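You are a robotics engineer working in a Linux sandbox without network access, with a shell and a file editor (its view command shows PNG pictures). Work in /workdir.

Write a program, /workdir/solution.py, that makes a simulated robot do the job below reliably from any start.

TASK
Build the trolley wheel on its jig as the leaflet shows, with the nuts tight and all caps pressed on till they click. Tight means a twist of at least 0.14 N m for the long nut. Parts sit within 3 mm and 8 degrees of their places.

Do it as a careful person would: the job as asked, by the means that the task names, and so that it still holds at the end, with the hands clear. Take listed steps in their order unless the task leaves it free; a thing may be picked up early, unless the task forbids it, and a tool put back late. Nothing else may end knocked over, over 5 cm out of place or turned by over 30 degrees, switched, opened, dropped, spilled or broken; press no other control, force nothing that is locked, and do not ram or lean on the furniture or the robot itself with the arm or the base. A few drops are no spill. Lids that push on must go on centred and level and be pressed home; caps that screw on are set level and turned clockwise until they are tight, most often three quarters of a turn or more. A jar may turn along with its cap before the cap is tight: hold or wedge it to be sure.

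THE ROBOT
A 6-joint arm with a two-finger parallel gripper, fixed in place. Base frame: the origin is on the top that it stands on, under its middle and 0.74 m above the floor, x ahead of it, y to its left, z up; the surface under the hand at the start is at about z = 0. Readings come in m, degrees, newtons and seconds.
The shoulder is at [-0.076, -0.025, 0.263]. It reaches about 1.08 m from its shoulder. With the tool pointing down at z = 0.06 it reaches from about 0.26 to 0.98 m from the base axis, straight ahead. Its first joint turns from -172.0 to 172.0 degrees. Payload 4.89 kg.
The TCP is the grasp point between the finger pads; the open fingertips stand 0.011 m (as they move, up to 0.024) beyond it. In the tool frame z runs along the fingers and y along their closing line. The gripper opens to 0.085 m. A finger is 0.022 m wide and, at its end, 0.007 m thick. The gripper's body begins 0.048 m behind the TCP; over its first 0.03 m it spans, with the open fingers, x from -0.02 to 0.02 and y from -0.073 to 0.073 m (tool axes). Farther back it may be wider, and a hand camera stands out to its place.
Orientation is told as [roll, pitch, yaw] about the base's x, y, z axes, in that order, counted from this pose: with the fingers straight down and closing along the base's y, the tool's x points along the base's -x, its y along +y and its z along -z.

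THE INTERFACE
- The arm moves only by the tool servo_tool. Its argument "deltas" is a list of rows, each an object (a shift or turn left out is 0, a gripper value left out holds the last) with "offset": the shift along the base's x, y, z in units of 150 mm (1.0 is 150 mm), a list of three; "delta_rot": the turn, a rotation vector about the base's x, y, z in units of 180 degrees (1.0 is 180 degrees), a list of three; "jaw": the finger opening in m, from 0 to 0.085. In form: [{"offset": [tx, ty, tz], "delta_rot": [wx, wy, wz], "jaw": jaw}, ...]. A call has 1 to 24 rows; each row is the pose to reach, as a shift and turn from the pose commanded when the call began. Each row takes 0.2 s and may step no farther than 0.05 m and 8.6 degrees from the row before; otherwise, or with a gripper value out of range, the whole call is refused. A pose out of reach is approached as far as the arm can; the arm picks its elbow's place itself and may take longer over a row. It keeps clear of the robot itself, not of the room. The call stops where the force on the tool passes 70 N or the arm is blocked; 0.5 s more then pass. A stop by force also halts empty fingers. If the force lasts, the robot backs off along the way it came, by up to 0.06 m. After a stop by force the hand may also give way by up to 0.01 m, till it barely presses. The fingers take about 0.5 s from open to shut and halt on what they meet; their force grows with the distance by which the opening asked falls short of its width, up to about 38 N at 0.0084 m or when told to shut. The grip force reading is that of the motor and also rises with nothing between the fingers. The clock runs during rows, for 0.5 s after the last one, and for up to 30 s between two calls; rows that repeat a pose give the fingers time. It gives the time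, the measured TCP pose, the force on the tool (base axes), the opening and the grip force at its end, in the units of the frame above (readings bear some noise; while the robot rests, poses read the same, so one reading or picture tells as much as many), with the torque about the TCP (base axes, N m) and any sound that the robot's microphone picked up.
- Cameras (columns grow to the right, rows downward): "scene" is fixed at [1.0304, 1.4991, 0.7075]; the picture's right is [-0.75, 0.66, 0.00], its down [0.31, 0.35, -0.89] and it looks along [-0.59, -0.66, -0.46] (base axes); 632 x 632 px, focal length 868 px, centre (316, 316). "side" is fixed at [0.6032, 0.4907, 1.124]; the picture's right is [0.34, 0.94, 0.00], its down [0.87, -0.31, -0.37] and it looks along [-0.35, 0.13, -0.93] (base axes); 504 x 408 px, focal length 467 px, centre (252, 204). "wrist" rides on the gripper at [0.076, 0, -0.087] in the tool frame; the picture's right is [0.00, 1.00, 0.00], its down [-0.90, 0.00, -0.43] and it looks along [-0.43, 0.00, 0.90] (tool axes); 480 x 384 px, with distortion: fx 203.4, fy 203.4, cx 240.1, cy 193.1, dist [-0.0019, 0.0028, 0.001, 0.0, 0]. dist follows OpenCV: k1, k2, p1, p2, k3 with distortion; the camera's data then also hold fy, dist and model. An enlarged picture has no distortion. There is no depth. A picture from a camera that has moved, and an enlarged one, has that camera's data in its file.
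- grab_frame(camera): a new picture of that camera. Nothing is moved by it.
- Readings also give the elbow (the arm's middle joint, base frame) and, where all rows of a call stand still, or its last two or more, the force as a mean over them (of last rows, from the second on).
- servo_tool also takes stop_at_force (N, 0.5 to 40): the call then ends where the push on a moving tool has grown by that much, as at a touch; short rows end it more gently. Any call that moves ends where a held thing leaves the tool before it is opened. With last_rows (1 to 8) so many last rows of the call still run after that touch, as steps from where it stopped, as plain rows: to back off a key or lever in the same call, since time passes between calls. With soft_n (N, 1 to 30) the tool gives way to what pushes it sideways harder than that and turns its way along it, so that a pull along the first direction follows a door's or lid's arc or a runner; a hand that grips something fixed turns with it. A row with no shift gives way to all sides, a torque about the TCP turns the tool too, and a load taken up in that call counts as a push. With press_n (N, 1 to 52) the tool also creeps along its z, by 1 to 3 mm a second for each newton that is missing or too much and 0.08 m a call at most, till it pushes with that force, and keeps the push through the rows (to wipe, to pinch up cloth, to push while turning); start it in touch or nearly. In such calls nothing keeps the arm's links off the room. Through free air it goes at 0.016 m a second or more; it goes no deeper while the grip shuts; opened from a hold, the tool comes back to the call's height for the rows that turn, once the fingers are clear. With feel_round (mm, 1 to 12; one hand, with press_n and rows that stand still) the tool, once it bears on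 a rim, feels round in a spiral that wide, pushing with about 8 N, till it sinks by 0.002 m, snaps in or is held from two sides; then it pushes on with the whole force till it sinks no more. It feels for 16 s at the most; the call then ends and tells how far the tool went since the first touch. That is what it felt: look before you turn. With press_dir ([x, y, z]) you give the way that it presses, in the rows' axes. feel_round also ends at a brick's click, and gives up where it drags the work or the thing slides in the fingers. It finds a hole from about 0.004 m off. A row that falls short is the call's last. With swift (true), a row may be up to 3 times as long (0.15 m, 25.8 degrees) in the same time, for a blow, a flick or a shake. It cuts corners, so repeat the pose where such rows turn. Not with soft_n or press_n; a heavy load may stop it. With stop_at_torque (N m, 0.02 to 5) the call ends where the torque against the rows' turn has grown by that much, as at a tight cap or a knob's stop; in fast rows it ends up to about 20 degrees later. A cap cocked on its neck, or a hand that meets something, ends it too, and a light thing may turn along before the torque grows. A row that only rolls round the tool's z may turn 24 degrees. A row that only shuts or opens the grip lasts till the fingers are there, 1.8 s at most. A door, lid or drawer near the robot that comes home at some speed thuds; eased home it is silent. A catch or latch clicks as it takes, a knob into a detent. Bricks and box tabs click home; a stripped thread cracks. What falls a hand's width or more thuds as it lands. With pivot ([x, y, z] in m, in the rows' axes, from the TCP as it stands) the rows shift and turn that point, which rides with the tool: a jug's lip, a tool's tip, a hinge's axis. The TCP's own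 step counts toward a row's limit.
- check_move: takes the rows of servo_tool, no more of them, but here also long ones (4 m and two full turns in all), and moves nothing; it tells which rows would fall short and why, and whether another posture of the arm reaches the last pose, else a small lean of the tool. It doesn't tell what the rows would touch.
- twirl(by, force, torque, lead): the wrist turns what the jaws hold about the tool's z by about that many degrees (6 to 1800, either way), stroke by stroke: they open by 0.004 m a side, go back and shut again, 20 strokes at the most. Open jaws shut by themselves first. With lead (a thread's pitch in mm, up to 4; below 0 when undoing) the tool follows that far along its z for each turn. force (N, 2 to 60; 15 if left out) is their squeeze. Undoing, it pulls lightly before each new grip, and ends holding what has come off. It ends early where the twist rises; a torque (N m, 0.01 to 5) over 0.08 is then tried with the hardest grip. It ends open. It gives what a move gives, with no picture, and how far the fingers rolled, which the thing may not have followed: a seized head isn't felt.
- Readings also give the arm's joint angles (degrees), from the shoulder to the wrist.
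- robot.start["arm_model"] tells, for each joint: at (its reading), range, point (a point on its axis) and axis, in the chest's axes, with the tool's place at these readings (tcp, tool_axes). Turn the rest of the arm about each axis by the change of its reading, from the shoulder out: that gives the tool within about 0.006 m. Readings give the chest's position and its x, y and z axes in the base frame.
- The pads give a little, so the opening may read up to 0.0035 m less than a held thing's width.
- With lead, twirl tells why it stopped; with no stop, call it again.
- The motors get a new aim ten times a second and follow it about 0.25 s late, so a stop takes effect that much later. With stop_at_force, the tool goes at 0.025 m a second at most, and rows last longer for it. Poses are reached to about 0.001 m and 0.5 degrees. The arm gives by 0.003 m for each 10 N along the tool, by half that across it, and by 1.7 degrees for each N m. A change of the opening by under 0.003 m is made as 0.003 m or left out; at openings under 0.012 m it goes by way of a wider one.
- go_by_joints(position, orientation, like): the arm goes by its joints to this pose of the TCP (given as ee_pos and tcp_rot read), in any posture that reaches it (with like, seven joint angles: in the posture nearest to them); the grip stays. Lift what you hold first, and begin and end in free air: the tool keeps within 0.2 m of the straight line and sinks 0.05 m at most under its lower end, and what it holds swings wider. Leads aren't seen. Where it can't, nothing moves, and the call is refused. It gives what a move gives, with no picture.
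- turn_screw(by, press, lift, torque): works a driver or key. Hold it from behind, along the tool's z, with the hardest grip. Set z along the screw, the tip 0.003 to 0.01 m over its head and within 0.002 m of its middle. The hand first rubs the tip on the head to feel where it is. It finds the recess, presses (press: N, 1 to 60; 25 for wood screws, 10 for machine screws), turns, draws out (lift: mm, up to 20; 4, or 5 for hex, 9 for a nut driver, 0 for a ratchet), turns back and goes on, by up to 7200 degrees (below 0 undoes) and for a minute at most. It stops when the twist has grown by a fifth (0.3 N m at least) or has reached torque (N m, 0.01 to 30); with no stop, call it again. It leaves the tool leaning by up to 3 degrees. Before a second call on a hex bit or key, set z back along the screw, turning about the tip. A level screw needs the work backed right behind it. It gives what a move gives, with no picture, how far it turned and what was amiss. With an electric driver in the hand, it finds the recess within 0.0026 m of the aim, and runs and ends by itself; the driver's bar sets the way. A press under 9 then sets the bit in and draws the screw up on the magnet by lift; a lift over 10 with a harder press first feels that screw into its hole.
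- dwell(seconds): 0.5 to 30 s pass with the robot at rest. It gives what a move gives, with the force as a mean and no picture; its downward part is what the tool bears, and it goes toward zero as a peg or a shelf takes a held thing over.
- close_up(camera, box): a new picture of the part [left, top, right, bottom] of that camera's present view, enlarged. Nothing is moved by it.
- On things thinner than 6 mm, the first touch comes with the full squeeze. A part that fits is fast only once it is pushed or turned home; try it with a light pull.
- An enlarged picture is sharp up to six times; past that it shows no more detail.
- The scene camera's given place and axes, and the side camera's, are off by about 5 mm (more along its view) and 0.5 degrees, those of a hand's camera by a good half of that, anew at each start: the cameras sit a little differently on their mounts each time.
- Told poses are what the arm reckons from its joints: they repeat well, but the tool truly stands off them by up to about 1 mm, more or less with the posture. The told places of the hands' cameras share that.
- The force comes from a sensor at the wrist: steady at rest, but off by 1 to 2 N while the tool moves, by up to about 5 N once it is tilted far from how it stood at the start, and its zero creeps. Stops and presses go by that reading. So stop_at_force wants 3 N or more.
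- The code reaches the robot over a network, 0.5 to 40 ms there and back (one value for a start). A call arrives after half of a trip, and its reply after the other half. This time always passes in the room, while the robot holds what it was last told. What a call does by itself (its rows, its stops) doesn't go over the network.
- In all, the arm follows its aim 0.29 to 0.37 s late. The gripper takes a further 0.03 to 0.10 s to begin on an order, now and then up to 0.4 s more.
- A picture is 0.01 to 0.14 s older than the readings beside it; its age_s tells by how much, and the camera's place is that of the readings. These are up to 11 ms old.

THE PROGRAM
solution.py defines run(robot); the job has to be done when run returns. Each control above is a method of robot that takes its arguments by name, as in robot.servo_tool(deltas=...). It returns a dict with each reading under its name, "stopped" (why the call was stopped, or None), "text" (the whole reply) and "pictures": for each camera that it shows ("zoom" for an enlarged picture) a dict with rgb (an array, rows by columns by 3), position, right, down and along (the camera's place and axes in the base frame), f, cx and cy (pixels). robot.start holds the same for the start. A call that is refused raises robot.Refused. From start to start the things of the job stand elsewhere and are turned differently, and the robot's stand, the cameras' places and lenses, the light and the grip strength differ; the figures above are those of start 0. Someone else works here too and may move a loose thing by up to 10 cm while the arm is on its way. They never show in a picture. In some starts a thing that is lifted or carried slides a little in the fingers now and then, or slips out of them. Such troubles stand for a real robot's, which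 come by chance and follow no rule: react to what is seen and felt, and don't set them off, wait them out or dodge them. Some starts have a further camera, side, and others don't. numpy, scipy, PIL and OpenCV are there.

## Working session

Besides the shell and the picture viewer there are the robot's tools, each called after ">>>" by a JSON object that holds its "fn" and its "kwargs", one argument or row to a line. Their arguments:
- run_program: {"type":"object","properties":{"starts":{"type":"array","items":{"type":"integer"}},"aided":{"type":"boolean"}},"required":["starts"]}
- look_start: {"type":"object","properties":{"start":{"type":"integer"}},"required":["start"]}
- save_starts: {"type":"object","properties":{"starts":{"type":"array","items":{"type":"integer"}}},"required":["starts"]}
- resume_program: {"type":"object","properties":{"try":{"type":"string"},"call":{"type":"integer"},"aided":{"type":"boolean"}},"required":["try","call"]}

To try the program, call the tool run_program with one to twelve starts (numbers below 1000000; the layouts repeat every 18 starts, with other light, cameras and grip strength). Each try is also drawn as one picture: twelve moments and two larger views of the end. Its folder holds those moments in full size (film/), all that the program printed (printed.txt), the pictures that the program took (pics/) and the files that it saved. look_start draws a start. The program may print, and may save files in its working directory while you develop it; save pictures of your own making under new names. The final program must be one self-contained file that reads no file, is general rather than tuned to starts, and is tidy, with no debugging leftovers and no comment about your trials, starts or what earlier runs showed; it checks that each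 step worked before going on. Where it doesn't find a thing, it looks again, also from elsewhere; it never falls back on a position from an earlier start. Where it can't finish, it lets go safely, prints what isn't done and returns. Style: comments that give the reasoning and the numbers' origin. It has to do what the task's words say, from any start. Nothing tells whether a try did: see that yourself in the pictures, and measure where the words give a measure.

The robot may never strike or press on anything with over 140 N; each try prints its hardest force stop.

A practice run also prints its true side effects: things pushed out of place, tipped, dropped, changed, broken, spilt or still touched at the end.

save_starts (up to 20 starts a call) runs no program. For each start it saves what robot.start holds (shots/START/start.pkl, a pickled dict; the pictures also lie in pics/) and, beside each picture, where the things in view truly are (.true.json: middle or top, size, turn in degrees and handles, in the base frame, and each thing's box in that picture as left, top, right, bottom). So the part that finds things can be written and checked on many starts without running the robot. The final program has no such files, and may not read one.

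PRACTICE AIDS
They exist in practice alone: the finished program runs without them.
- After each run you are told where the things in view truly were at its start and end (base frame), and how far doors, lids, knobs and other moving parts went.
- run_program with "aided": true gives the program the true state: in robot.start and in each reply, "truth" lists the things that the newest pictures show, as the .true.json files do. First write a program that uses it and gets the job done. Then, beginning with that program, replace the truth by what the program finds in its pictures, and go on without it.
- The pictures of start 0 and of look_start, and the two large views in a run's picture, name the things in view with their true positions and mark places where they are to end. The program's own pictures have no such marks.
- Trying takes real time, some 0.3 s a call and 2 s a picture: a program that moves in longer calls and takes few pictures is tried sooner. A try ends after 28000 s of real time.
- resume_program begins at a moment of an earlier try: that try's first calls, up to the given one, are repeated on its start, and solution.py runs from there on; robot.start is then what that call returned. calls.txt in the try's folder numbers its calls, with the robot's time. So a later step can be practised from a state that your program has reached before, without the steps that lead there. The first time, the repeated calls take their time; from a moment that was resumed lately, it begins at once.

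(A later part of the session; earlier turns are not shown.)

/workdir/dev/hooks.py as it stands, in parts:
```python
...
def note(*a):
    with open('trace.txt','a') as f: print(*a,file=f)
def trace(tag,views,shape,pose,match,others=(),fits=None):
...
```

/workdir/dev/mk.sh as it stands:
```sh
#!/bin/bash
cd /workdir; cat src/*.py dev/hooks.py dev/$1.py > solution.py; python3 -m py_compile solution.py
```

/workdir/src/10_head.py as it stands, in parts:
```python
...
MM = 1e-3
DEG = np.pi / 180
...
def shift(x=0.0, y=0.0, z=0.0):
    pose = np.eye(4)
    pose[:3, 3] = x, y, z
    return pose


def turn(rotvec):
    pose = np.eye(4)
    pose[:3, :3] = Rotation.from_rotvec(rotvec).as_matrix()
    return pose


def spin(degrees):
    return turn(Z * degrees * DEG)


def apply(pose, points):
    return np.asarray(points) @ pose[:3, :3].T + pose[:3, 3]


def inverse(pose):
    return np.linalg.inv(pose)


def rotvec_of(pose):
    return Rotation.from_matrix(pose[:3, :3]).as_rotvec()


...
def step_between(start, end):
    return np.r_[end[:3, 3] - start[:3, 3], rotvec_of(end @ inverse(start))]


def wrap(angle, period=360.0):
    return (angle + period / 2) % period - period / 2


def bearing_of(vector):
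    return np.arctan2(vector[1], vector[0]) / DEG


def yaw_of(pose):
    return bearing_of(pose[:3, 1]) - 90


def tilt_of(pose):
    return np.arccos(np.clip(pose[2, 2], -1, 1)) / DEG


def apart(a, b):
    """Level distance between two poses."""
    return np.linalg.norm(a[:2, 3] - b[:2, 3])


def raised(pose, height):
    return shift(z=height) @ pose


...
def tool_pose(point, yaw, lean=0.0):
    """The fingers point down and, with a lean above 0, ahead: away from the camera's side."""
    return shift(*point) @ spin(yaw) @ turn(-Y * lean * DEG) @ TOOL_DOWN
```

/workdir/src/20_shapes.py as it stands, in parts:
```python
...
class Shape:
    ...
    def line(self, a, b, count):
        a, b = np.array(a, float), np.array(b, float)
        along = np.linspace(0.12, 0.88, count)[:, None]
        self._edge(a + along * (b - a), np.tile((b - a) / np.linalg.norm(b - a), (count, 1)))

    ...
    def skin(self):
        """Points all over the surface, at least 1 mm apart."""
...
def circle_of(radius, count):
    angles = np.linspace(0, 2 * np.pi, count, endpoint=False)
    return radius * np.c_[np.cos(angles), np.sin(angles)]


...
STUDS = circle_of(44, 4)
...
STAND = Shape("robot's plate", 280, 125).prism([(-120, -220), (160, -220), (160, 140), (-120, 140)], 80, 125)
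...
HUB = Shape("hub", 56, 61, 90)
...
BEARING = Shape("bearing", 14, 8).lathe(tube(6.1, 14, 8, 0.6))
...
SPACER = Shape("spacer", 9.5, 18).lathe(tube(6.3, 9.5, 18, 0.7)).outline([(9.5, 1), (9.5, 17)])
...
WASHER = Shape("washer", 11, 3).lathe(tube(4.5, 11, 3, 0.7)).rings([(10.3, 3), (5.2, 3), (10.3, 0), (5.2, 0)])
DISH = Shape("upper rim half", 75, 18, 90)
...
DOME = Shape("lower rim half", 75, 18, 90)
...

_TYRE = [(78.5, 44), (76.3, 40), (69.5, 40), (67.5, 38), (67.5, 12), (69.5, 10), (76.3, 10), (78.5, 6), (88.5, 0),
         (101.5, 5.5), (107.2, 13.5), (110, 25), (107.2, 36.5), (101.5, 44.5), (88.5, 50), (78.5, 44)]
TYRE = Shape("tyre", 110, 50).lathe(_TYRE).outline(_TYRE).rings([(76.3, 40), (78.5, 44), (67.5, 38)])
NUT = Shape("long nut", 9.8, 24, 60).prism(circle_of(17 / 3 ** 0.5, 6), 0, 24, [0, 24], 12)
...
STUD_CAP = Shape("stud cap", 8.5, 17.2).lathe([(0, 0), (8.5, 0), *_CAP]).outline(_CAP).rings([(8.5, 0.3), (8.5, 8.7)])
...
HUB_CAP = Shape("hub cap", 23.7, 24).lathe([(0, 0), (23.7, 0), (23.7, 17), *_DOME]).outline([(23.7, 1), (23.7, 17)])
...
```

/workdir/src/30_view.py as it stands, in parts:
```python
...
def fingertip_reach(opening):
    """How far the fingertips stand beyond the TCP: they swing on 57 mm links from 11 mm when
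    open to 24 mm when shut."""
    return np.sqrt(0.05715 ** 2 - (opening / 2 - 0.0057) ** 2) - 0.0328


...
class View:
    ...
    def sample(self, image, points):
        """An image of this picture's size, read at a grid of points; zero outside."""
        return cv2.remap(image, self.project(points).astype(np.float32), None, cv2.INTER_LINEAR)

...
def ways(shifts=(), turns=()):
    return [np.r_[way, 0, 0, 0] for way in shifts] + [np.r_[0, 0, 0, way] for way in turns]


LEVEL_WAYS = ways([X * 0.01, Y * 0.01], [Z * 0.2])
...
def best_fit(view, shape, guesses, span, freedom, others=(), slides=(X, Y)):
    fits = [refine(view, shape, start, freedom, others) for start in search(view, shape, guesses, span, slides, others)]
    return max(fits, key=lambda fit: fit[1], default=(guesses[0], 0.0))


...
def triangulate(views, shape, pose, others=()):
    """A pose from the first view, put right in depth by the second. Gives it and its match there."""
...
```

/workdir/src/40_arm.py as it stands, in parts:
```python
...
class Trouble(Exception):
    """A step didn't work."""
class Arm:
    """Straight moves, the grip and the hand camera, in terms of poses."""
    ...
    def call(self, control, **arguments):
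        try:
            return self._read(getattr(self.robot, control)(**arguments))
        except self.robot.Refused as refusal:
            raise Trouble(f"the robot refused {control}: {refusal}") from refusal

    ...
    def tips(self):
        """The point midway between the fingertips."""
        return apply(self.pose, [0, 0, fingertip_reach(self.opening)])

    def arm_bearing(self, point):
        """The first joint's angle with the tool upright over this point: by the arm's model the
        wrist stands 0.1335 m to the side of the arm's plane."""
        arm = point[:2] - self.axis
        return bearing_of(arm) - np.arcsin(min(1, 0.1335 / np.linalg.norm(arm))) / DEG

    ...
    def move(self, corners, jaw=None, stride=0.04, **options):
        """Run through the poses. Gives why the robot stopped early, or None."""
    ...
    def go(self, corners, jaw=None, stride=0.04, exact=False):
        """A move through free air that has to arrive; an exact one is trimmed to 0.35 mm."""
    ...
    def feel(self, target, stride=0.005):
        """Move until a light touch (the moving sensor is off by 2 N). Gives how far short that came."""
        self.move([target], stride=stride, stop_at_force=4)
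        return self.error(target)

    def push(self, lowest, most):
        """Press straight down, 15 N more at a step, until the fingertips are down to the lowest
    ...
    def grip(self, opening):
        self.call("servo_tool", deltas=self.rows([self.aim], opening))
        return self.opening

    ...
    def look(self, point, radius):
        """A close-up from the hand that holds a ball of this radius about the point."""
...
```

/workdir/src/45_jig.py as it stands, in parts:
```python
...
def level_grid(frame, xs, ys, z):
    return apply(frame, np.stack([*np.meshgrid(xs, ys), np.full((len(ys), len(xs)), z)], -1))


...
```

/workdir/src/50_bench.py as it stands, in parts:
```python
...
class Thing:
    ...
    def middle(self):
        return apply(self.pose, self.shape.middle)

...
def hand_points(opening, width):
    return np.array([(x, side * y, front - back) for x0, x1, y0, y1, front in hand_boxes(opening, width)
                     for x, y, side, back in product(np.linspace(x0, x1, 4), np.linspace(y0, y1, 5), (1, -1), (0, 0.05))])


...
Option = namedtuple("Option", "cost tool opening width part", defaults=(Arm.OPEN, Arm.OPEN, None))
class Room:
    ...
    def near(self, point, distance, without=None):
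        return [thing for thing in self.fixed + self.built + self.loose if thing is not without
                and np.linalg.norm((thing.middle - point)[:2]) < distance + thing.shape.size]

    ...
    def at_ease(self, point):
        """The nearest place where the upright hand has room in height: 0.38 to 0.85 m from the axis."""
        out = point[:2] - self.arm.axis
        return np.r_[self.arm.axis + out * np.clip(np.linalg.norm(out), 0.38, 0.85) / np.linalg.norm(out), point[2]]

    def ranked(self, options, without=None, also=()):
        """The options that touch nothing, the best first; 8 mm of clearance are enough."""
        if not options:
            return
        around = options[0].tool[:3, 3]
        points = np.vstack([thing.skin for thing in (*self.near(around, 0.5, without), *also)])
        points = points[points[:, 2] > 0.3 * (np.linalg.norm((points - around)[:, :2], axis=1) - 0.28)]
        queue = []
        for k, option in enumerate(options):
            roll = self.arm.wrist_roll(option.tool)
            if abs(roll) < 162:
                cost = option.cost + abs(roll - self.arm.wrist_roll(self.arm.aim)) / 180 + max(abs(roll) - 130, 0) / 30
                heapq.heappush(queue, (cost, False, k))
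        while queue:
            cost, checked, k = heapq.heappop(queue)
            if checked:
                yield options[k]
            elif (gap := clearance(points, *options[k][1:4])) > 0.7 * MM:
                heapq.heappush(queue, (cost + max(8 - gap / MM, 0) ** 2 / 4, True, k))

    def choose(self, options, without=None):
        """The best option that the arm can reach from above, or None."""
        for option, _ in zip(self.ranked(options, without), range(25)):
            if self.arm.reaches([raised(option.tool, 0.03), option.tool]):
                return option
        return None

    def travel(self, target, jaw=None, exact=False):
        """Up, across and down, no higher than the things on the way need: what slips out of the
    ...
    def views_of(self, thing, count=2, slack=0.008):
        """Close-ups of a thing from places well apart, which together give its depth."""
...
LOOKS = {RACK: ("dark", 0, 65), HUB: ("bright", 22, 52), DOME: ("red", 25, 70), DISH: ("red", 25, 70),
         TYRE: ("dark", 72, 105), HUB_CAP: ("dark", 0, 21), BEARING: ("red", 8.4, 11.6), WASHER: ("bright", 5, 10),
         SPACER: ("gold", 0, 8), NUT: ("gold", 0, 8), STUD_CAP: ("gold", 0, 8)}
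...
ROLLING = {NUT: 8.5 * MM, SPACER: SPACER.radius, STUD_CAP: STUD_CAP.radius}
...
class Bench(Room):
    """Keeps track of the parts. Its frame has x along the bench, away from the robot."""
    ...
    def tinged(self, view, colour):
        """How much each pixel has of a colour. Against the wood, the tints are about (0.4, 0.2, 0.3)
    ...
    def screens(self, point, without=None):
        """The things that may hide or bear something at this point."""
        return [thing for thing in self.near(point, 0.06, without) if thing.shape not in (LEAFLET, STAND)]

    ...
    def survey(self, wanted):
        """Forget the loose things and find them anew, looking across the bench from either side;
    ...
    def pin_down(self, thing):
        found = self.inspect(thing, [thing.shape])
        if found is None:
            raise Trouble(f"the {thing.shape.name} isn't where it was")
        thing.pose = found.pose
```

```bash
cd /workdir && python3 - <<'EOF'
s=open('src/20_shapes.py').read()
s=s.replace('(78.5, 44)','(78.9, 44)').replace('(78.5, 6)','(78.9, 6)').replace('(67.5, 38)','(67.7, 38)').replace('101.5','102')
open('src/20_shapes.py','w').write(s)
s=open('src/50_bench.py').read()
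s=s.replace('def ranked(self, options, without=None, also=()):','def ranked(self, options, without=None, also=(), least=0.7 * MM):').replace('*options[k][1:4])) > 0.7 * MM:','*options[k][1:4])) > least:')
s=s.rstrip('\n')+'''

    def bare_spot(self, thing):
        """A place for a part, with room round it even once the tyre is on, and well in from the edge."""
        frame = shift(*self.jig[:3, 3]) @ spin(self.front)
        spots = level_grid(frame, np.arange(-0.15, 0.151, 0.01), np.arange(-0.5, 0.5, 0.01), 0).reshape(-1, 3)
        points = np.vstack([other.skin[::3, :2] for other in self.near(spots[0], 2) if other.shape is not STAND])
        room = cKDTree(points).query(spots[:, :2])[0] - thing.shape.size
        if thing.shape.size < 0.03:
            room = np.minimum(room, np.linalg.norm(spots - self.jig[:3, 3], axis=1) - 0.18)
        awkward = np.array([np.linalg.norm(self.at_ease(spot) - spot) for spot in spots]) - thing.shape.radius
        forward = apply(inverse(frame), spots)[:, 0]
        cost = 0.04 * np.linalg.norm(spots - thing.middle, axis=1) + 0.15 * np.maximum(forward - 0.05, 0)
        return spots[np.argmax(np.minimum(room, 0.05) - cost - np.maximum(awkward, 0))]


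'''
open('src/50_bench.py','w').write(s)
EOF
cat > src/60_hands.py <<'EOF'
# ---------------------------------------------------------------- taking and setting down

# How an upright part is held, in mm: the width between the pads, how far off its axis that is, the
# fingertips' heights over its foot, how much wider the fingers come down, and the yaws that suit.
Hold = namedtuple("Hold", "width offset levels spread yaws")
ANY_YAW = range(0, 360, 15)
HOLDS = {
    HUB: Hold(40, 0, (22,), 16, range(45, 360, 90)),  # by the boss, between the studs
    BEARING: Hold(28, 0, (3,), 12, ANY_YAW),
    SPACER: Hold(19, 0, (8,), 12, ANY_YAW),
    DOME: Hold(49.8, 42.1, (10,), 10, ANY_YAW),  # from the middle hole to the wall
    TYRE: Hold(42.5, 88.8, (17,), 24, ANY_YAW),  # by its wall, so that it stays round
    DISH: Hold(57.8, 46.1, (0.4,), 10, ANY_YAW),  # from the hole to the flange; by its wall it swings
    WASHER: Hold(22, 0, (-1.5, 0.4), 10, ANY_YAW),  # on a post, or lying flat
    NUT: Hold(17, 0, (15,), 12, range(0, 360, 60)),
    STUD_CAP: Hold(17, 0, (4.5,), 12, ANY_YAW),
    HUB_CAP: Hold(47.4, 0, (8, 14), 12, ANY_YAW),
}
STANDING_LEAN = 30  # a lying part is taken at this lean and is upright at -60; more and the camera hits the bench


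def tips_at(point, yaw, lean, opening):
    return tool_pose(point, yaw, lean) @ shift(z=-fingertip_reach(opening))


def grasps(thing, leans=(0,)):
    """The ways to take a thing as it is. Leaning, off-middle and narrow ones are for tight places."""
    shape, hold, options = thing.shape, HOLDS[thing.shape], []
    small = shape.size < 0.03
    spreads = {hold.spread * MM: 0, hold.spread * MM / 2: 3}
    if thing.lying:
        axis = thing.pose[:3, 2]
        for yaw, lean, along, depth, spread in product((0, 90, 180, 270), leans, (0, -4, 4), (5, 3), spreads):
            width = shape.height if yaw % 180 else 2 * shape.radius
            if abs(axis[2]) < 0.2 or not yaw % 180:
                point = thing.middle + axis * along * MM * (not yaw % 180) - Z * (depth * MM - abs(lean) * MM / 10)
                options.append(Option(3 * (yaw % 180 > 0) + abs(lean) / 8 + abs(along) / 2 + 5 - depth + spreads[spread],
                                      tips_at(point, bearing_of(axis) + yaw, lean, width), width + spread, width, thing))
        return options
    width = hold.width * MM
    for yaw, side, level, spread, lean in product(hold.yaws, {hold.offset, -hold.offset}, hold.levels, spreads,
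                                                  leans if small and shape is not WASHER else (0,)):
        point = np.array([0, side, max(level, 11 * np.sin(abs(lean) * DEG) + 1) if lean else level]) * MM
        tool = thing.pose @ spin(yaw) @ tips_at(point, 0, lean, width)
        options.append(Option(2 * hold.levels.index(level) + abs(lean) / 6 + spreads[spread], tool, width + spread, width, thing))
    return options


def standing_grasps(thing):
    """The ways to take a lying part so that a quarter turn of the hand stands it on its foot."""
    shape, options = thing.shape, []
    for flips, spread in product((0,) if shape in (STUD_CAP, HUB_CAP) else (0, 1), (12, 6)):
        part = Thing(shape, thing.pose @ shift(z=flips * shape.height) @ turn(X * np.pi * flips))
        # The leaning pads' corners stand 5.5 mm below and 9.5 mm beyond the middle of the tips.
        point = apply(part.pose, [0, 0, max(shape.height / 2, 10.7 * MM)]) - Z * min(shape.radius - 7.6 * MM, 5 * MM)
        point[2] = max(point[2], thing.middle[2] - ROLLING.get(shape, shape.radius) + 6.5 * MM)
        width = 2 * shape.radius
        options.append(Option(3 * (spread < 12), tips_at(point, bearing_of(-part.pose[:3, 2]), STANDING_LEAN, width),
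                              width + spread * MM, width, part))
    return options


def aligning(start, end):
    """The least turn that takes one direction to another."""
    normal = np.cross(start, end)
    return turn(normal * np.arctan2(np.linalg.norm(normal), start @ end) / (np.linalg.norm(normal) + 1e-12))


class Hands:
    def __init__(self, bench):
        self.bench, self.arm = bench, bench.arm

    def pick(self, thing, option):
        """Take a loose thing as the option says and lift it a little."""
        arm, bench, shape = self.arm, self.bench, thing.shape
        lowest = apply(option.tool, hand_points(option.opening, option.width))[:, 2].min()
        above = max(thing.skin[:, 2].max(), 0.025) + 0.012 - lowest
        bench.travel(raised(option.tool, above), option.opening)
        view, others = arm.look(thing.middle, shape.size + 0.008), bench.screens(thing.middle, thing)
        pose, match = best_fit(view, shape, [option.part.pose], 0.005, LEVEL_WAYS, others)
        trace("glance", [view], shape, pose, match, others)
        if match < 0.45:
            raise Trouble(f"the {shape.name} has moved")
        tool = pose @ inverse(option.part.pose) @ option.tool
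        arm.go([raised(tool, above)], exact=True)
        if lowest - thing.skin[:, 2].min() < 0.8 * MM and shape in (DISH, WASHER) and lowest > thing.pose[2, 3]:
            # Only 3 mm can be gripped: feel for the ground, then allow for the tips' growth as they shut.
            growth = fingertip_reach(option.width) - fingertip_reach(option.opening)
            short = arm.feel(raised(tool, -growth - 0.002)) - 0.003
            arm.move([raised(arm.pose, growth + 0.3 * MM)] * 2)
        else:
            short = arm.feel(tool)
        note("   down", np.round(step_between(tool, arm.pose)[:3] * 1e3, 1), "cost", option.cost)
        if short > 0.002:
            raise Trouble(f"the fingers met something beside the {shape.name}")
        # The pads give by up to 3.5 mm, and a nut may roll from its corners onto its flats.
        if not -0.0065 < arm.grip(0) - option.width < 0.0035:
            raise Trouble(f"the fingers shut to {arm.opening:.4f} m, not on the {shape.name}")
        bench.loose.remove(thing)
        arm.held = Thing(shape, inverse(arm.pose) @ pose)
        self.width = arm.opening
        arm.go([raised(arm.aim, 0.028)], stride=0.012)
        if shape is TYRE:
            self.clear_of_stand()
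        self.check_hold()

    def clear_of_stand(self):
        """The tyre may reach in under the robot's plate; it is drawn out before it goes higher."""
        centre = (self.arm.pose @ self.arm.held.pose)[:2, 3]
        away = centre - np.clip(centre, STAND.skin.min(0)[:2], STAND.skin.max(0)[:2])
        need = TYRE.radius + 0.035 - np.linalg.norm(away)
        if need > 0:
            self.arm.go([shift(*away * need / np.linalg.norm(away)) @ self.arm.aim], stride=0.012)

    def check_hold(self):
        """See how the part sits in the fingers: it may have slid, or swung about the closing line."""
        arm, shape = self.arm, self.arm.held.shape
        if arm.opening < self.width - 0.005:
            raise Trouble(f"the {shape.name} slipped out of the fingers")
        expected = arm.pose @ arm.held.pose
        across, closing, along = arm.pose[:3, :3].T
        pivot = arm.tips - along * 0.005
        view = arm.look(apply(expected, shape.middle), shape.size + 0.008)
        rolls = range(-30, 30, 10) if shape is NUT else (0,)
        freedom = ways([across * 0.003, closing * 0.002, along * 0.002], np.eye(3) * 0.05)
        for swings, span in (((0,), 0.002), (range(-30, 31, 5), 0.006)):
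            guesses = [shift(*pivot) @ turn(closing * swing * DEG) @ shift(*-pivot) @ expected @ spin(roll)
                       for swing in swings for roll in rolls]
            pose, match = best_fit(view, shape, guesses, span, freedom, slides=(across, closing))
            if match > 0.7:
                break
        trace("held", [view], shape, pose, match)
        note("   held d", np.round(arm.pose[:3, :3].T @ (apply(pose, shape.middle) - apply(expected, shape.middle)) * 1e3, 1),
             "rot", np.round(arm.pose[:3, :3].T @ step_between(expected, pose)[3:] / DEG, 1), "w %.1f" % (arm.opening * 1e3))
        if match < 0.4:
            raise Trouble(f"the {shape.name} can't be made out in the fingers")
        arm.held.pose = inverse(arm.pose) @ pose

    def let_go(self, gap):
        self.arm.held = None
        self.arm.grip(self.arm.opening + gap)
        self.arm.go([raised(self.arm.aim, 0.035)], stride=0.012)

    def leaning_cost(self, tool):
        """A hand that leans far is best kept toward the bench's open front."""
        back = -tool[:3, 2]
        return 4 * (back[2] < 0.7) * (1 - back @ spin(self.bench.front)[:3, 0])

    def put_down(self, upright):
        """Set the held part on a bare spot, on its foot or on its side."""
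        arm, bench, held = self.arm, self.bench, self.arm.held
        spot = bench.bare_spot(Thing(held.shape, arm.pose @ held.pose))

        def resting(tool):
            axis = (tool @ held.pose)[:3, 2]
            level = aligning(axis, Z if upright else axis * [1, 1, 0])
            # What lies far askew needn't be quite level; it settles as the fingers open.
            tool = (level if upright else turn(np.clip(rotvec_of(level), -0.3, 0.3))) @ tool
            lowest = min(apply(tool, held.skin)[:, 2].min() - 0.3 * MM,
                         apply(tool, hand_points(self.width, self.width))[:, 2].min() - 0.5 * MM)
            return shift(*(spot - apply(tool, held.middle))[:2], -lowest) @ tool

        options = []
        for yaw in ANY_YAW:
            tool = resting(spin(yaw) @ arm.aim)
            # A part that lies along the bench leaves the most room for the leaning hand later.
            crosswise = abs((tool @ held.pose)[:3, 2] @ bench.frame[:3, 1])
            options.append(Option(self.leaning_cost(tool) + 5 * crosswise, tool, self.width + 0.008, self.width))
        option = bench.choose(options)
        if option is None:
            raise Trouble(f"there is no place to set the {held.shape.name} down")
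        bench.travel(raised(option.tool, 0.03))
        try:
            self.check_hold()
        except Trouble:
            if arm.opening < self.width - 0.005:
                raise
        tool = resting(arm.aim)
        arm.go([raised(tool, 0.03)])
        arm.feel(raised(tool, -0.001))
        thing = Thing(held.shape, arm.pose @ held.pose)
        self.let_go(0.008)
        bench.loose.append(thing)
        return thing

    def free(self):
        """After a trouble: set down what is still held, else just open, and come up."""
        arm = self.arm
        if arm.held and arm.opening > self.width - 0.005:
            arm.go([raised(arm.aim, 0.03)], stride=0.012)
            self.put_down(tilt_of(arm.pose @ arm.held.pose) < 45)
        else:
            self.let_go(0.005)

    def uncover(self, thing):
        """Move away what rests on a thing."""
        tree = cKDTree(thing.skin)
        for other in list(self.bench.loose):
            if (other is not thing and other.middle[2] > thing.middle[2] + 0.005 and other.shape.size < 0.03
                    and tree.query(other.skin[::5], distance_upper_bound=0.003)[0].min() < 0.003):
                self.bench.pin_down(other)
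                self.set_aside(other)

    def set_aside(self, thing, neighbours=2):
        """Move a small part to a bare spot; if it is hemmed in, its nearest neighbour goes first."""
        self.uncover(thing)
        option = self.bench.choose(grasps(thing, (0, -30, 25, -50)), thing)
        if option:
            self.pick(thing, option)
            return self.put_down(not thing.lying)
        self.move_neighbour(thing, neighbours)
        self.bench.pin_down(thing)
        return self.set_aside(thing, neighbours - 1)

    def move_neighbour(self, thing, neighbours=2):
        others = [other for other in self.bench.near(thing.middle, thing.shape.size + 0.03, thing)
                  if other in self.bench.loose and other.shape.size < 0.03]
        if not others or not neighbours:
            raise Trouble(f"the fingers can't get at the {thing.shape.name}")
        nearest = min(others, key=lambda other: np.linalg.norm(other.middle - thing.middle))
        self.bench.pin_down(nearest)
        self.set_aside(nearest, neighbours - 1)

    def draw_near(self, rim):
        """Slide a rim half that lies out of reach closer, with shut fingers hooked into it."""
        arm, bench, centre = self.arm, self.bench, rim.pose[:3, 3]
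        outward, need = bearing_of(centre[:2] - arm.axis), np.linalg.norm(centre[:2] - arm.axis) - 0.905
        pulls = [apply(spin(outward + 180 + angle), X * need / np.cos(angle * DEG)) for angle in range(-45, 46, 15)]

        def room(pull, things):
            points = np.vstack([other.skin[:, :2] for other in things])
            return cKDTree(points).query(centre[:2] + np.linspace(0.2, 1.1, 10)[:, None] * pull[:2])[0].min() - rim.shape.radius

        things = bench.near(centre, 1, rim)
        fixed = [other for other in things if other.shape.size > 0.03]
        pull = max(pulls, key=lambda pull: 3 * min(room(pull, fixed), 0.015) + min(room(pull, things), 0.015)
                   - 0.05 * np.linalg.norm(pull))
        for other in things:
            if other not in fixed and room(pull, [other]) < 0.003:
                bench.pin_down(other)
                self.set_aside(other)
        # The fingers go down 25 mm inside the dish's wall, or in the middle of the dome's hole.
        start, slack = (0.0375, 0.01) if rim.shape is DISH else (-0.002, 0.003)
        way = pull / np.linalg.norm(pull)
        option = bench.choose([Option(lean, tips_at(centre + way * start + Z * 0.011, outward, lean, 0), 0, 0)
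                               for lean in (18, 24, 30)], rim)
        if option is None:
            raise Trouble(f"the {rim.shape.name} is out of reach")
        bench.travel(raised(option.tool, 0.03), 0)
        if arm.feel(option.tool) > 0.003:
            raise Trouble(f"the fingers didn't get into the {rim.shape.name}")
        arm.move([shift(*pull + way * slack) @ option.tool], stride=0.005, stop_at_force=10)
        rim.pose = shift(*(arm.pose[:2, 3] - option.tool[:2, 3] - way[:2] * slack)) @ rim.pose
        arm.go([shift(*-way * 0.002) @ arm.aim, raised(arm.aim, 0.04)], stride=0.012)

    def fetch(self, shape):
        """Take a part so that it can be set on the wheel."""
        bench = self.bench
        parts = [thing for thing in bench.loose if thing.shape is shape]
        if not parts:
            raise Trouble(f"no {shape.name} is to be seen")
        thing = min(parts, key=lambda part: apart(part.pose, bench.jig))
        for _ in range(6):
            bench.pin_down(thing)
            self.uncover(thing)
            if shape in (DOME, DISH) and np.linalg.norm(thing.middle[:2] - self.arm.axis) > 0.93:
                self.draw_near(thing)
                continue
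            options = grasps(thing) if not thing.lying else standing_grasps(thing) * (abs(tilt_of(thing.pose) - 90) < 8)
            # Stretched out or folded up, the arm can hardly lift.
            option = bench.choose([option._replace(cost=option.cost + 100 * np.linalg.norm(
                bench.at_ease(option.tool[:3, 3]) - option.tool[:3, 3])) for option in options], thing)
            if option:
                self.pick(thing, option)
                if shape is NUT or not thing.lying:
                    return
                thing = self.put_down(upright=True)
            elif shape.size < 0.03:
                thing = self.set_aside(thing)
            else:
                self.move_neighbour(thing)
        raise Trouble(f"the {shape.name} couldn't be taken")


EOF
cat > src/70_job.py <<'EOF'
# ---------------------------------------------------------------- the leaflet's steps

# Heights of a part's foot over the bench, in mm: clear above what it goes on, surely threaded on,
# where it is let go, and where it is once its own step is done. The stack is hub 45.5, boss top
# 85.8, pin top 93 and stud tops 106.6. The last number is how far the fingers open to let go.
Levels = namedtuple("Levels", "above engaged release seat gap")
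LEVELS = {
    HUB: Levels(101, 49, 45.5, 45.5, 14),
    BEARING: Levels(101, 88.5, 85, 77.8, 10),
    SPACER: Levels(101, 89, 86, 67.8, 10),
    DOME: Levels(113, 87, 81.5, 48, 5),  # the finger in its hole has to stay above the boss
    TYRE: Levels(116, 62, 50, 41, 16),
    DISH: Levels(114, 99, 94.5, 66, 6),  # and here above the pin
    WASHER: Levels(115, 85, 74, 69.8, 5),
    NUT: Levels(114, 102, 95, 72.9, 8),
    STUD_CAP: Levels(114, 102.5, 98.5, 97.4, 8),
    HUB_CAP: Levels(101, 83, 78.5, 77.8, 6),
}
BOSS_TOP = 85.8 * MM
MIDDLE = np.zeros(2)
STEPS = ([(shape, MIDDLE) for shape in (HUB, BEARING, SPACER, BEARING, DOME, TYRE, DISH)]
         + [(shape, stud * MM) for shape in (WASHER, NUT, STUD_CAP) for stud in STUDS[[0, 2, 1, 3]]] + [(HUB_CAP, MIDDLE)])
TIGHT = 0.24  # N m: well over the 0.14 asked for, and half of what makes the fingers slip


class Job:
    def __init__(self, arm):
        self.arm, self.bench = arm, Bench(arm)
        self.hands = Hands(self.bench)
        self.wheel = self.bench.jig  # on the jig's axis at the bench's level, turned as the hub is

    def seat(self, step, level):
        return self.wheel @ shift(*step[1], level * MM)

    def sight_wheel(self):
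        """Measure how the hub is turned; it has 5 degrees of play. Gives how far off the jig's axis
        it shows, which is the error of the camera from this pose."""
        arm, built = self.arm, self.bench.built
        if not built:
            return np.zeros(3)
        hub, others = built[0], built[1:] + ([Thing(arm.held.shape, arm.pose @ arm.held.pose)] if arm.held else [])
        view = arm.look(self.wheel[:3, 3] + Z * 0.095, 0.055)
        pose, match = best_fit(view, HUB, [hub.pose @ spin(yaw) for yaw in (0, -2, 2, -4, 4, -6, 6)], 0.002, LEVEL_WAYS, others)
        trace("wheel", [view], HUB, pose, match, others)
        if match < 0.5:
            return np.zeros(3)
        change = self.wheel @ spin(wrap(yaw_of(pose) - yaw_of(hub.pose), 90)) @ inverse(self.wheel)
        self.wheel = change @ self.wheel
        for thing in built:
            thing.pose = change @ thing.pose
        return pose[:3, 3] - hub.pose[:3, 3]

    def make_room(self, step):
        """Move aside the small parts that the fingers couldn't get at once this part is on."""
        bench, shape = self.bench, step[0]
        mounted = [Thing(shape, self.seat(step, LEVELS[shape].seat))]
        for thing in sorted(bench.loose, key=lambda thing: -thing.middle[2]):
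            if thing in bench.loose and thing.shape.size < 0.03 and apart(thing.pose, bench.jig) < 0.2:
                options = [option for option in grasps(thing) if option.cost < 3]
                if next(bench.ranked(options, thing, mounted, 0.005), None) is None and (
                        apart(thing.pose, bench.jig) < shape.radius + 0.065):
                    bench.pin_down(thing)
                    self.hands.set_aside(thing)

    def insert(self, step):
        """Thread the held part on and let it go. If it catches, measure again and try just beside."""
        arm, hands, (shape, _) = self.arm, self.hands, step
        levels = LEVELS[shape]
        rise = (levels.above - levels.release) * MM

        def tool_for(goal, tool):
            part = tool @ arm.held.pose
            level = aligning(part[:3, 2], Z)
            if shape.symmetry == 90:
                level = spin(wrap(yaw_of(goal) - yaw_of(level @ part), 90)) @ level
            return shift(*goal[:3, 3]) @ level @ shift(*-part[:3, 3]) @ tool

        tools = [tool_for(self.seat(step, levels.release), spin(yaw) @ arm.aim)
                 for yaw in range(0, 360, 90 if shape.symmetry == 90 else 10)]
        option = self.bench.choose([Option(hands.leaning_cost(tool), tool, hands.width + 0.002, hands.width) for tool in tools])
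        if option is None:
            raise Trouble(f"there is no way to set the {shape.name} on")
        self.bench.travel(raised(option.tool, rise))
        for offset in ((0, 0), (0, 0), *circle_of(1 * MM, 4), *circle_of(1.8 * MM, 6)):
            hands.check_hold()
            error = self.sight_wheel() if shape.size < 0.03 else np.zeros(3)
            tool = tool_for(shift(*error[:2] + offset) @ self.seat(step, levels.release), arm.aim)
            arm.go([raised(tool, rise)], exact=True)
            short = arm.feel(tool, stride=0.003)
            note("   insert", shape.name, "short %.1f" % (short * 1e3), "err", np.round(error * 1e3, 1), np.round(step_between(tool, arm.pose)[:3] * 1e3, 1), arm.force)
            if levels.release + short / MM < levels.engaged:
                return hands.let_go(levels.gap * MM)
            arm.go([raised(tool, rise)], stride=0.012)
        raise Trouble(f"the {shape.name} wouldn't go on")

    def seen_on(self, step):
        """The part's pose if it is on its place or on the way down to it, else None."""
        shape, bench = step[0], self.bench
        low, high = LEVELS[shape].seat, max(LEVELS[shape].release, LEVELS[shape].seat + 4)
        views = bench.views_of(Thing(shape, self.seat(step, (low + high) / 2)), slack=(high - low) * MM / 4 + 0.004)
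        others = [thing for thing in bench.built if thing.shape is not shape or apart(thing.pose, self.seat(step, 0)) > 0.01]
        guesses = [self.seat(step, level) @ spin(yaw) for level in np.arange(low, high + 2, 3)
                   for yaw in (range(0, 60, 10) if shape is NUT else (0, -4, 4) if shape is HUB else (0,))]
        first, match = best_fit(views[0], shape, guesses, 0.002, ways(np.eye(3) * 0.003, np.eye(3) * 0.05), others)
        pose, again = triangulate(views, shape, first, others)
        top = apply(pose, shape.skin[shape.skin[:, 2] > shape.height - 0.003])[None, ::5]
        colour = max(view.sample(bench.tinged(view, LOOKS[shape][0]), top).mean() for view in views)
        trace("on", views, shape, pose, (match + again) / 2, others)
        note("   on: colour %.2f depth %.1f off %.1f" % (colour, (first[2, 3] - pose[2, 3]) * 1e3, apart(pose, guesses[0]) * 1e3))
        there = (match + again > 1.05 and colour > 0.15 and apart(pose, guesses[0]) < 0.004 + 0.03 * shape.size
                 and low - 5 < pose[2, 3] / MM < high + 6)
        return pose if there else None

    def press(self, point, opening, lowest, most):
        """Push down on this point with the fingertips. Gives the level that they get to."""
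        arm = self.arm
        tools = [tips_at(point + Z * 0.002, yaw, 0, opening) for yaw in ANY_YAW]
        option = self.bench.choose([Option(0, raised(tool, 0.012), opening, opening) for tool in tools])
        if option is None:
            raise Trouble("there is no way to press")
        self.bench.travel(option.tool, opening, exact=True)
        arm.feel(raised(option.tool, -0.02))
        touch = arm.tips[2]
        level = arm.push(lowest, most)
        note("   press touch %.1f level %.1f" % (touch * 1e3, level * 1e3), arm.heard)
        arm.go([raised(option.tool, 0.01)], stride=0.012)
        return level

    def push_in(self, step, pose):
        """Bearings and spacer are pushed flush with the boss, each driving the ones under it on.
        The fingers straddle the pin, and end on the boss for the last bearing."""
        shape, last = step[0], len(self.bench.built) == 3
        top = np.r_[self.wheel[:2, 3], pose[2, 3] + shape.height]
        level = self.press(top, 0.0195 if shape is BEARING else 0.0155, BOSS_TOP + (-0.002 if last else 0.001), 58)
        if level > BOSS_TOP + 0.0015:
            raise Trouble(f"the {shape.name} didn't go all the way in")

    def click(self, step, pose):
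        shape = step[0]
        home = LEVELS[shape].seat * MM + shape.height
        level = self.press(apply(pose, Z * shape.height), 0, home - 0.003, 55)
        if level < home - 0.003 or ("snap" not in self.arm.heard and level > home + 0.0005):
            raise Trouble(f"the {shape.name} didn't click")

    def settle(self, step, pose):
        """A part that should have slid down by itself and hasn't is helped at its high side."""
        shape = step[0]
        for _ in range(4):
            rim = apply(pose, np.c_[circle_of({HUB: 17, TYRE: 88, WASHER: 9}.get(shape, 58) * MM, 24), np.zeros(24)])
            high = rim[np.argmax(rim[:, 2])]
            if high[2] < (LEVELS[shape].seat + 3) * MM:
                return
            thick = {HUB: 40, DISH: 3}.get(shape, shape.height / MM) * MM
            self.press(high + Z * thick, 0, LEVELS[shape].seat * MM + thick, 20)
            pose = self.seen_on(step)
            if pose is None:
                break
        raise Trouble(f"the {shape.name} doesn't sit right")

    def tighten(self, step, pose):
        """Run a nut down, centring anew every two turns, until it holds the twist."""
        arm = self.arm
        for _ in range(8):
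            # The tips keep above the boss and the dish's flange.
            point = np.r_[apply(pose, NUT.middle)[:2], max(pose[2, 3] + 0.016, 0.088)]
            yaw = arm.arm_bearing(point) + wrap(yaw_of(pose) - arm.arm_bearing(point), 60)
            tool = tips_at(point, yaw, 0, 0.017)
            self.bench.travel(raised(tool, 0.03), 0.027, exact=True)
            if arm.feel(tool) > 0.002:
                raise Trouble("the fingers didn't get round the nut")
            if pose[2, 3] < (LEVELS[NUT].seat + 1.5) * MM and self.holds_twist():
                return self.hands.let_go(0.009)
            reply = arm.call("twirl", by=720, force=15, torque=0.2, lead=1.25)
            note("   twirl", {k: v for k, v in reply.items() if "turn" in k or "roll" in k or k == "stopped"}, arm.heard)
            arm.aim = arm.pose
            arm.go([raised(arm.aim, 0.03)], 0.028, stride=0.012)
            self.sight_wheel()
            pose = self.seen_on(step)
            if pose is None:
                break
        raise Trouble("a nut didn't get tight")

    def holds_twist(self):
        """Grip hard and turn clockwise in small steps; whether the twist comes up within 45 degrees."""
        arm, twists = self.arm, []
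        zero = arm.twist
        if not 0.012 < arm.grip(0) < 0.021:
            raise Trouble("the fingers didn't find the nut")
        while len(twists) < 22 and max(twists, default=0) < TIGHT:
            arm.move([arm.aim @ spin(2)] * 2)
            twists.append(arm.twist - zero)
        note("   twist", np.round(twists, 2), "w %.1f" % (arm.opening * 1e3))
        return max(twists) >= TIGHT

    def mount(self, index):
        """One step of the leaflet. After a trouble, see first what is on the wheel and on the bench."""
        step, bench, (shape, _) = STEPS[index], self.bench, STEPS[index]
        finish = {BEARING: self.push_in, SPACER: self.push_in, NUT: self.tighten, STUD_CAP: self.click,
                  HUB_CAP: self.click}.get(shape, self.settle)
        for attempt in range(8):
            try:
                pose = None
                if attempt:
                    self.hands.free()
                    pose = self.seen_on(step)
                if pose is None:
                    if attempt or not index:
                        bench.survey([later for later, _ in STEPS[index:]])
                    if shape in (HUB, DOME, TYRE):
                        self.make_room(step)
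                    self.hands.fetch(shape)
                    self.insert(step)
                    pose = self.seen_on(step)
                if pose is None:
                    raise Trouble(f"the {shape.name} isn't on the wheel")
                finish(step, pose)
                break
            except Trouble as trouble:
                print(f"Trying again: {trouble}.")
        else:
            raise Trouble(f"the {shape.name} couldn't be mounted")
        for thing in bench.built[1:] if shape in (SPACER, BEARING) else ():
            thing.pose = raised(thing.pose, -shape.height)
        bench.built.append(Thing(shape, self.seat(step, LEVELS[shape].seat)))
        self.sight_wheel()

    def check_nuts(self):
        """Tightening one nut may ease the others."""
        nuts = [thing for thing in self.bench.built if thing.shape is NUT]
        for step in [step for step in STEPS if step[0] is NUT][:3]:
            pose = self.seen_on(step)
            self.tighten(step, pose)


def run(robot):
    arm = Arm(robot)
    job = Job(arm)
    for index, (shape, _) in enumerate(STEPS):
        if shape is STUD_CAP and STEPS[index - 1][0] is NUT:
            job.check_nuts()
        job.mount(index)
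    arm.go([raised(arm.aim, 0.3 - arm.aim[2, 3])], arm.OPEN)
EOF
cat > dev/full.py <<'EOF'
_run=run; _mount=Job.mount; _call=Arm.call; _CALLS=[0]; _T=[0]
def _c(self,control,**k):
    r=_call(self,control,**k); _T[0]=r['clock']
    if r.get('stopped') and 'stop_at_force' not in k: note('   !!',control,r['stopped'][:150])
    if r.get('heard'): note('   heard',r['heard'])
    return r
Arm.call=_c
def _m(self,i):
    note(f'=== step {i} {STEPS[i][0].name} clock {_T[0]:.0f}'); _mount(self,i)
Job.mount=_m
_print=print
def print(*a): note('####',*a); _print(f'[{_N[0]} t{_T[0]:.0f}]',*a)
def run(robot):
    import traceback
    try: _run(robot); print('finished')
    except Exception: print(traceback.format_exc()[-700:])
EOF
dev/mk.sh full
```

```text
(no output)
```

>>> {"fn": "run_program", "kwargs": {
  "starts": [7,1,4,6]
}}

```text
start 7: the program crashed; ended at 33 s after 28 calls; force stops 0; side effects: none; picture: runs/027_start7/film.png
truly, at the start (base frame, m): studded hub middle [0.097, 0.606, 0.031], turned 168.0 degrees; sealed bearing middle [0.082, 0.458, 0.004], turned 37.0 degrees; sealed bearing middle [0.347, 0.583, 0.004], turned -163.0 degrees; spacer tube middle [0.395, 0.354, 0.009], turned 157.0 degrees; rim half middle [0.128, 0.915, 0.009], turned 101.0 degrees; rim half middle [0.336, 0.933, 0.009], turned 116.0 degrees; solid tyre middle [0.119, 0.233, 0.025], turned 91.0 degrees; flat washer middle [0.367, 0.653, 0.019], turned 90.0 degrees; flat washer middle [0.319, 0.653, 0.019], turned 90.0 degrees; flat washer middle [0.271, 0.653, 0.019], turned 90.0 degrees; flat washer middle [0.223, 0.653, 0.019], turned 90.0 degrees; long nut middle [0.339, 0.786, 0.009], turned -83.0 degrees; stud cap middle [0.147, 0.717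, 0.009], turned -82.0 degrees; long nut middle [0.317, 0.349, 0.009], turned -19.0 degrees; stud cap middle [0.276, 0.577, 0.009], turned -153.0 degrees; long nut middle [0.345, 0.453, 0.009], turned -91.0 degrees
truly, at the end (base frame, m): studded hub middle [0.097, 0.606, 0.031], turned 168.0 degrees; sealed bearing middle [0.082, 0.458, 0.004], turned 37.0 degrees; sealed bearing middle [0.347, 0.583, 0.004], turned -163.0 degrees; spacer tube middle [0.395, 0.354, 0.009], turned 157.0 degrees; rim half middle [0.128, 0.915, 0.009], turned 101.0 degrees; rim half middle [0.336, 0.933, 0.009], turned 116.0 degrees; solid tyre middle [0.119, 0.233, 0.025], turned 91.0 degrees; flat washer middle [0.367, 0.653, 0.019], turned 90.0 degrees; flat washer middle [0.319, 0.653, 0.019], turned 90.0 degrees; flat washer middle [0.271, 0.653, 0.019], turned 90.0 degrees; flat washer middle [0.223, 0.653, 0.019], turned 90.0 degrees; long nut middle [0.339, 0.786, 0.009], turned -83.0 degrees; stud cap middle [0.147, 0.717, 0.009], turned -82.0 degrees; long nut middle [0.317, 0.349, 0.009], turned -19.0 degrees; stud cap middle [0.276, 0.577, 0.009], turned -153.0 degrees; long nut middle [0.345, 0.453, 0.009], turned -91.0 degrees
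Traceback (most recent call last):
  File "solution.py", line 1668, in run
    try: _run(robot); print('finished')
         ~~~~^^^^^^^
  File "solution.py", line 1609, in run
    job = Job(arm)
  File "solution.py", line 1400, in __init__
    self.arm, self.bench = arm, Bench(arm)
                                ~~~~~^^^^^
  File "solution.py", line 923, in __init__
    self.survey([RACK])
    ~~~~~~~~~~~^^^^^^^^
  File "solution.py", line 1061, in survey
    doubts += self.scan(self.arm.look(apply(tool, [0.02, 0, 0.24]), 0.22), wanted, least)
              ~~~~~~~~~^^^^^^^^^^^^^^^^^^^^^^^^^^^^^^^^^^^^^^^^^^^^^^^^^^^^^^^^^^^^^^^^^^
  File "solution.py", line 1033, in scan
    trace("scan", [close], shape, pose, match, others)
    ~~~~~^^^^^^^^^^^^^^^^^^^^^^^^^^^^^^^^^^^^^^^^^^^^^
  File "solution.py", line 1651, in trace
    note(f'  [{_N[0]}] {tag} {shape.name} {fmt(pose)} m={match:.2f} {extra} t={time.process_time():.0f}')
    ~~~~^^^^^^^^^^^^^^^^^^^^^^^^^^^^^^^^^^^^^^^^^^^^^^^^^^^^^^^^^^^^^^^^^^^^^^^^^^^^^^^^^^^^^^^^^^^^^^^^^
  File "solution.py", line 1642, in note
    with open('trace.txt','a') as f: print(*a,file=f)
                                     ~~~~~^^^^^^^^^^^
TypeError: print() got an unexpected keyword argument 'file'

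During handling of the above exception, another exception occurred:

Traceback (most recent call last):
  File "solution.py", line 1669, in run
    except Exception: print(traceback.format_exc()[-700:])
                      ~~~~~^^^^^^^^^^^^^^^^^^^^^^^^^^^^^^^
  File "solution.py", line 1665, in print
    def print(*a): note('####',*a); _print(f'[{_N[0]} t{_T[0]:.0f}]',*a)
                   ~~~~^^^^^^^^^^^
  File "solution.py", line 1642, in note
    with open('trace.txt','a') as f: print(*a,file=f)
                                     ~~~~~^^^^^^^^^^^
TypeError: print() got an unexpected keyword argument 'file'

start 1: the program crashed; ended at 31 s after 28 calls; force stops 0; side effects: none; picture: runs/027_start1/film.png
truly, at the start (base frame, m): 
truly, at the end (base frame, m): 
Traceback (most recent call last):
  File "solution.py", line 1668, in run
    try: _run(robot); print('finished')
         ~~~~^^^^^^^
  File "solution.py", line 1609, in run
    job = Job(arm)
  File "solution.py", line 1400, in __init__
    self.arm, self.bench = arm, Bench(arm)
                                ~~~~~^^^^^
  File "solution.py", line 923, in __init__
    self.survey([RACK])
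    ~~~~~~~~~~~^^^^^^^^
  File "solution.py", line 1061, in survey
    doubts += self.scan(self.arm.look(apply(tool, [0.02, 0, 0.24]), 0.22), wanted, least)
              ~~~~~~~~~^^^^^^^^^^^^^^^^^^^^^^^^^^^^^^^^^^^^^^^^^^^^^^^^^^^^^^^^^^^^^^^^^^
  File "solution.py", line 1033, in scan
    trace("scan", [close], shape, pose, match, others)
    ~~~~~^^^^^^^^^^^^^^^^^^^^^^^^^^^^^^^^^^^^^^^^^^^^^
  File "solution.py", line 1651, in trace
    note(f'  [{_N[0]}] {tag} {shape.name} {fmt(pose)} m={match:.2f} {extra} t={time.process_time():.0f}')
    ~~~~^^^^^^^^^^^^^^^^^^^^^^^^^^^^^^^^^^^^^^^^^^^^^^^^^^^^^^^^^^^^^^^^^^^^^^^^^^^^^^^^^^^^^^^^^^^^^^^^^
  File "solution.py", line 1642, in note
    with open('trace.txt','a') as f: print(*a,file=f)
                                     ~~~~~^^^^^^^^^^^
TypeError: print() got an unexpected keyword argument 'file'

During handling of the above exception, another exception occurred:

Traceback (most recent call last):
  File "solution.py", line 1669, in run
    except Exception: print(traceback.format_exc()[-700:])
                      ~~~~~^^^^^^^^^^^^^^^^^^^^^^^^^^^^^^^
  File "solution.py", line 1665, in print
    def print(*a): note('####',*a); _print(f'[{_N[0]} t{_T[0]:.0f}]',*a)
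                   ~~~~^^^^^^^^^^^
  File "solution.py", line 1642, in note
    with open('trace.txt','a') as f: print(*a,file=f)
                                     ~~~~~^^^^^^^^^^^
TypeError: print() got an unexpected keyword argument 'file'

start 4: the program crashed; ended at 31 s after 28 calls; force stops 0; side effects: none; picture: runs/027_start4/film.png
truly, at the start (base frame, m): 
truly, at the end (base frame, m): 
Traceback (most recent call last):
  File "solution.py", line 1668, in run
    try: _run(robot); print('finished')
         ~~~~^^^^^^^
  File "solution.py", line 1609, in run
    job = Job(arm)
  File "solution.py", line 1400, in __init__
    self.arm, self.bench = arm, Bench(arm)
                                ~~~~~^^^^^
  File "solution.py", line 923, in __init__
    self.survey([RACK])
    ~~~~~~~~~~~^^^^^^^^
  File "solution.py", line 1061, in survey
    doubts += self.scan(self.arm.look(apply(tool, [0.02, 0, 0.24]), 0.22), wanted, least)
              ~~~~~~~~~^^^^^^^^^^^^^^^^^^^^^^^^^^^^^^^^^^^^^^^^^^^^^^^^^^^^^^^^^^^^^^^^^^
  File "solution.py", line 1033, in scan
    trace("scan", [close], shape, pose, match, others)
    ~~~~~^^^^^^^^^^^^^^^^^^^^^^^^^^^^^^^^^^^^^^^^^^^^^
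  File "solution.py", line 1651, in trace
    note(f'  [{_N[0]}] {tag} {shape.name} {fmt(pose)} m={match:.2f} {extra} t={time.process_time():.0f}')
    ~~~~^^^^^^^^^^^^^^^^^^^^^^^^^^^^^^^^^^^^^^^^^^^^^^^^^^^^^^^^^^^^^^^^^^^^^^^^^^^^^^^^^^^^^^^^^^^^^^^^^
  File "solution.py", line 1642, in note
    with open('trace.txt','a') as f: print(*a,file=f)
                                     ~~~~~^^^^^^^^^^^
TypeError: print() got an unexpected keyword argument 'file'

During handling of the above exception, another exception occurred:

Traceback (most recent call last):
  File "solution.py", line 1669, in run
    except Exception: print(traceback.format_exc()[-700:])
                      ~~~~~^^^^^^^^^^^^^^^^^^^^^^^^^^^^^^^
  File "solution.py", line 1665, in print
    def print(*a): note('####',*a); _print(f'[{_N[0]} t{_T[0]:.0f}]',*a)
                   ~~~~^^^^^^^^^^^
  File "solution.py", line 1642, in note
    with open('trace.txt','a') as f: print(*a,file=f)
                                     ~~~~~^^^^^^^^^^^
TypeError: print() got an unexpected keyword argument 'file'

start 6: the program crashed; ended at 32 s after 28 calls; force stops 0; side effects: none; picture: runs/027_start6/film.png
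truly, at the start (base frame, m): 
truly, at the end (base frame, m): 
Traceback (most recent call last):
  File "solution.py", line 1668, in run
    try: _run(robot); print('finished')
         ~~~~^^^^^^^
  File "solution.py", line 1609, in run
    job = Job(arm)
  File "solution.py", line 1400, in __init__
    self.arm, self.bench = arm, Bench(arm)
                                ~~~~~^^^^^
  File "solution.py", line 923, in __init__
    self.survey([RACK])
    ~~~~~~~~~~~^^^^^^^^
  File "solution.py", line 1061, in survey
    doubts += self.scan(self.arm.look(apply(tool, [0.02, 0, 0.24]), 0.22), wanted, least)
              ~~~~~~~~~^^^^^^^^^^^^^^^^^^^^^^^^^^^^^^^^^^^^^^^^^^^^^^^^^^^^^^^^^^^^^^^^^^
  File "solution.py", line 1033, in scan
    trace("scan", [close], shape, pose, match, others)
    ~~~~~^^^^^^^^^^^^^^^^^^^^^^^^^^^^^^^^^^^^^^^^^^^^^
  File "solution.py", line 1651, in trace
    note(f'  [{_N[0]}] {tag} {shape.name} {fmt(pose)} m={match:.2f} {extra} t={time.process_time():.0f}')
    ~~~~^^^^^^^^^^^^^^^^^^^^^^^^^^^^^^^^^^^^^^^^^^^^^^^^^^^^^^^^^^^^^^^^^^^^^^^^^^^^^^^^^^^^^^^^^^^^^^^^^
  File "solution.py", line 1642, in note
    with open('trace.txt','a') as f: print(*a,file=f)
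                                     ~~~~~^^^^^^^^^^^
TypeError: print() got an unexpected keyword argument 'file'

During handling of the above exception, another exception occurred:

Traceback (most recent call last):
  File "solution.py", line 1669, in run
    except Exception: print(traceback.format_exc()[-700:])
                      ~~~~~^^^^^^^^^^^^^^^^^^^^^^^^^^^^^^^
  File "solution.py", line 1665, in print
    def print(*a): note('####',*a); _print(f'[{_N[0]} t{_T[0]:.0f}]',*a)
                   ~~~~^^^^^^^^^^^
  File "solution.py", line 1642, in note
    with open('trace.txt','a') as f: print(*a,file=f)
                                     ~~~~~^^^^^^^^^^^
TypeError: print() got an unexpected keyword argument 'file'
```

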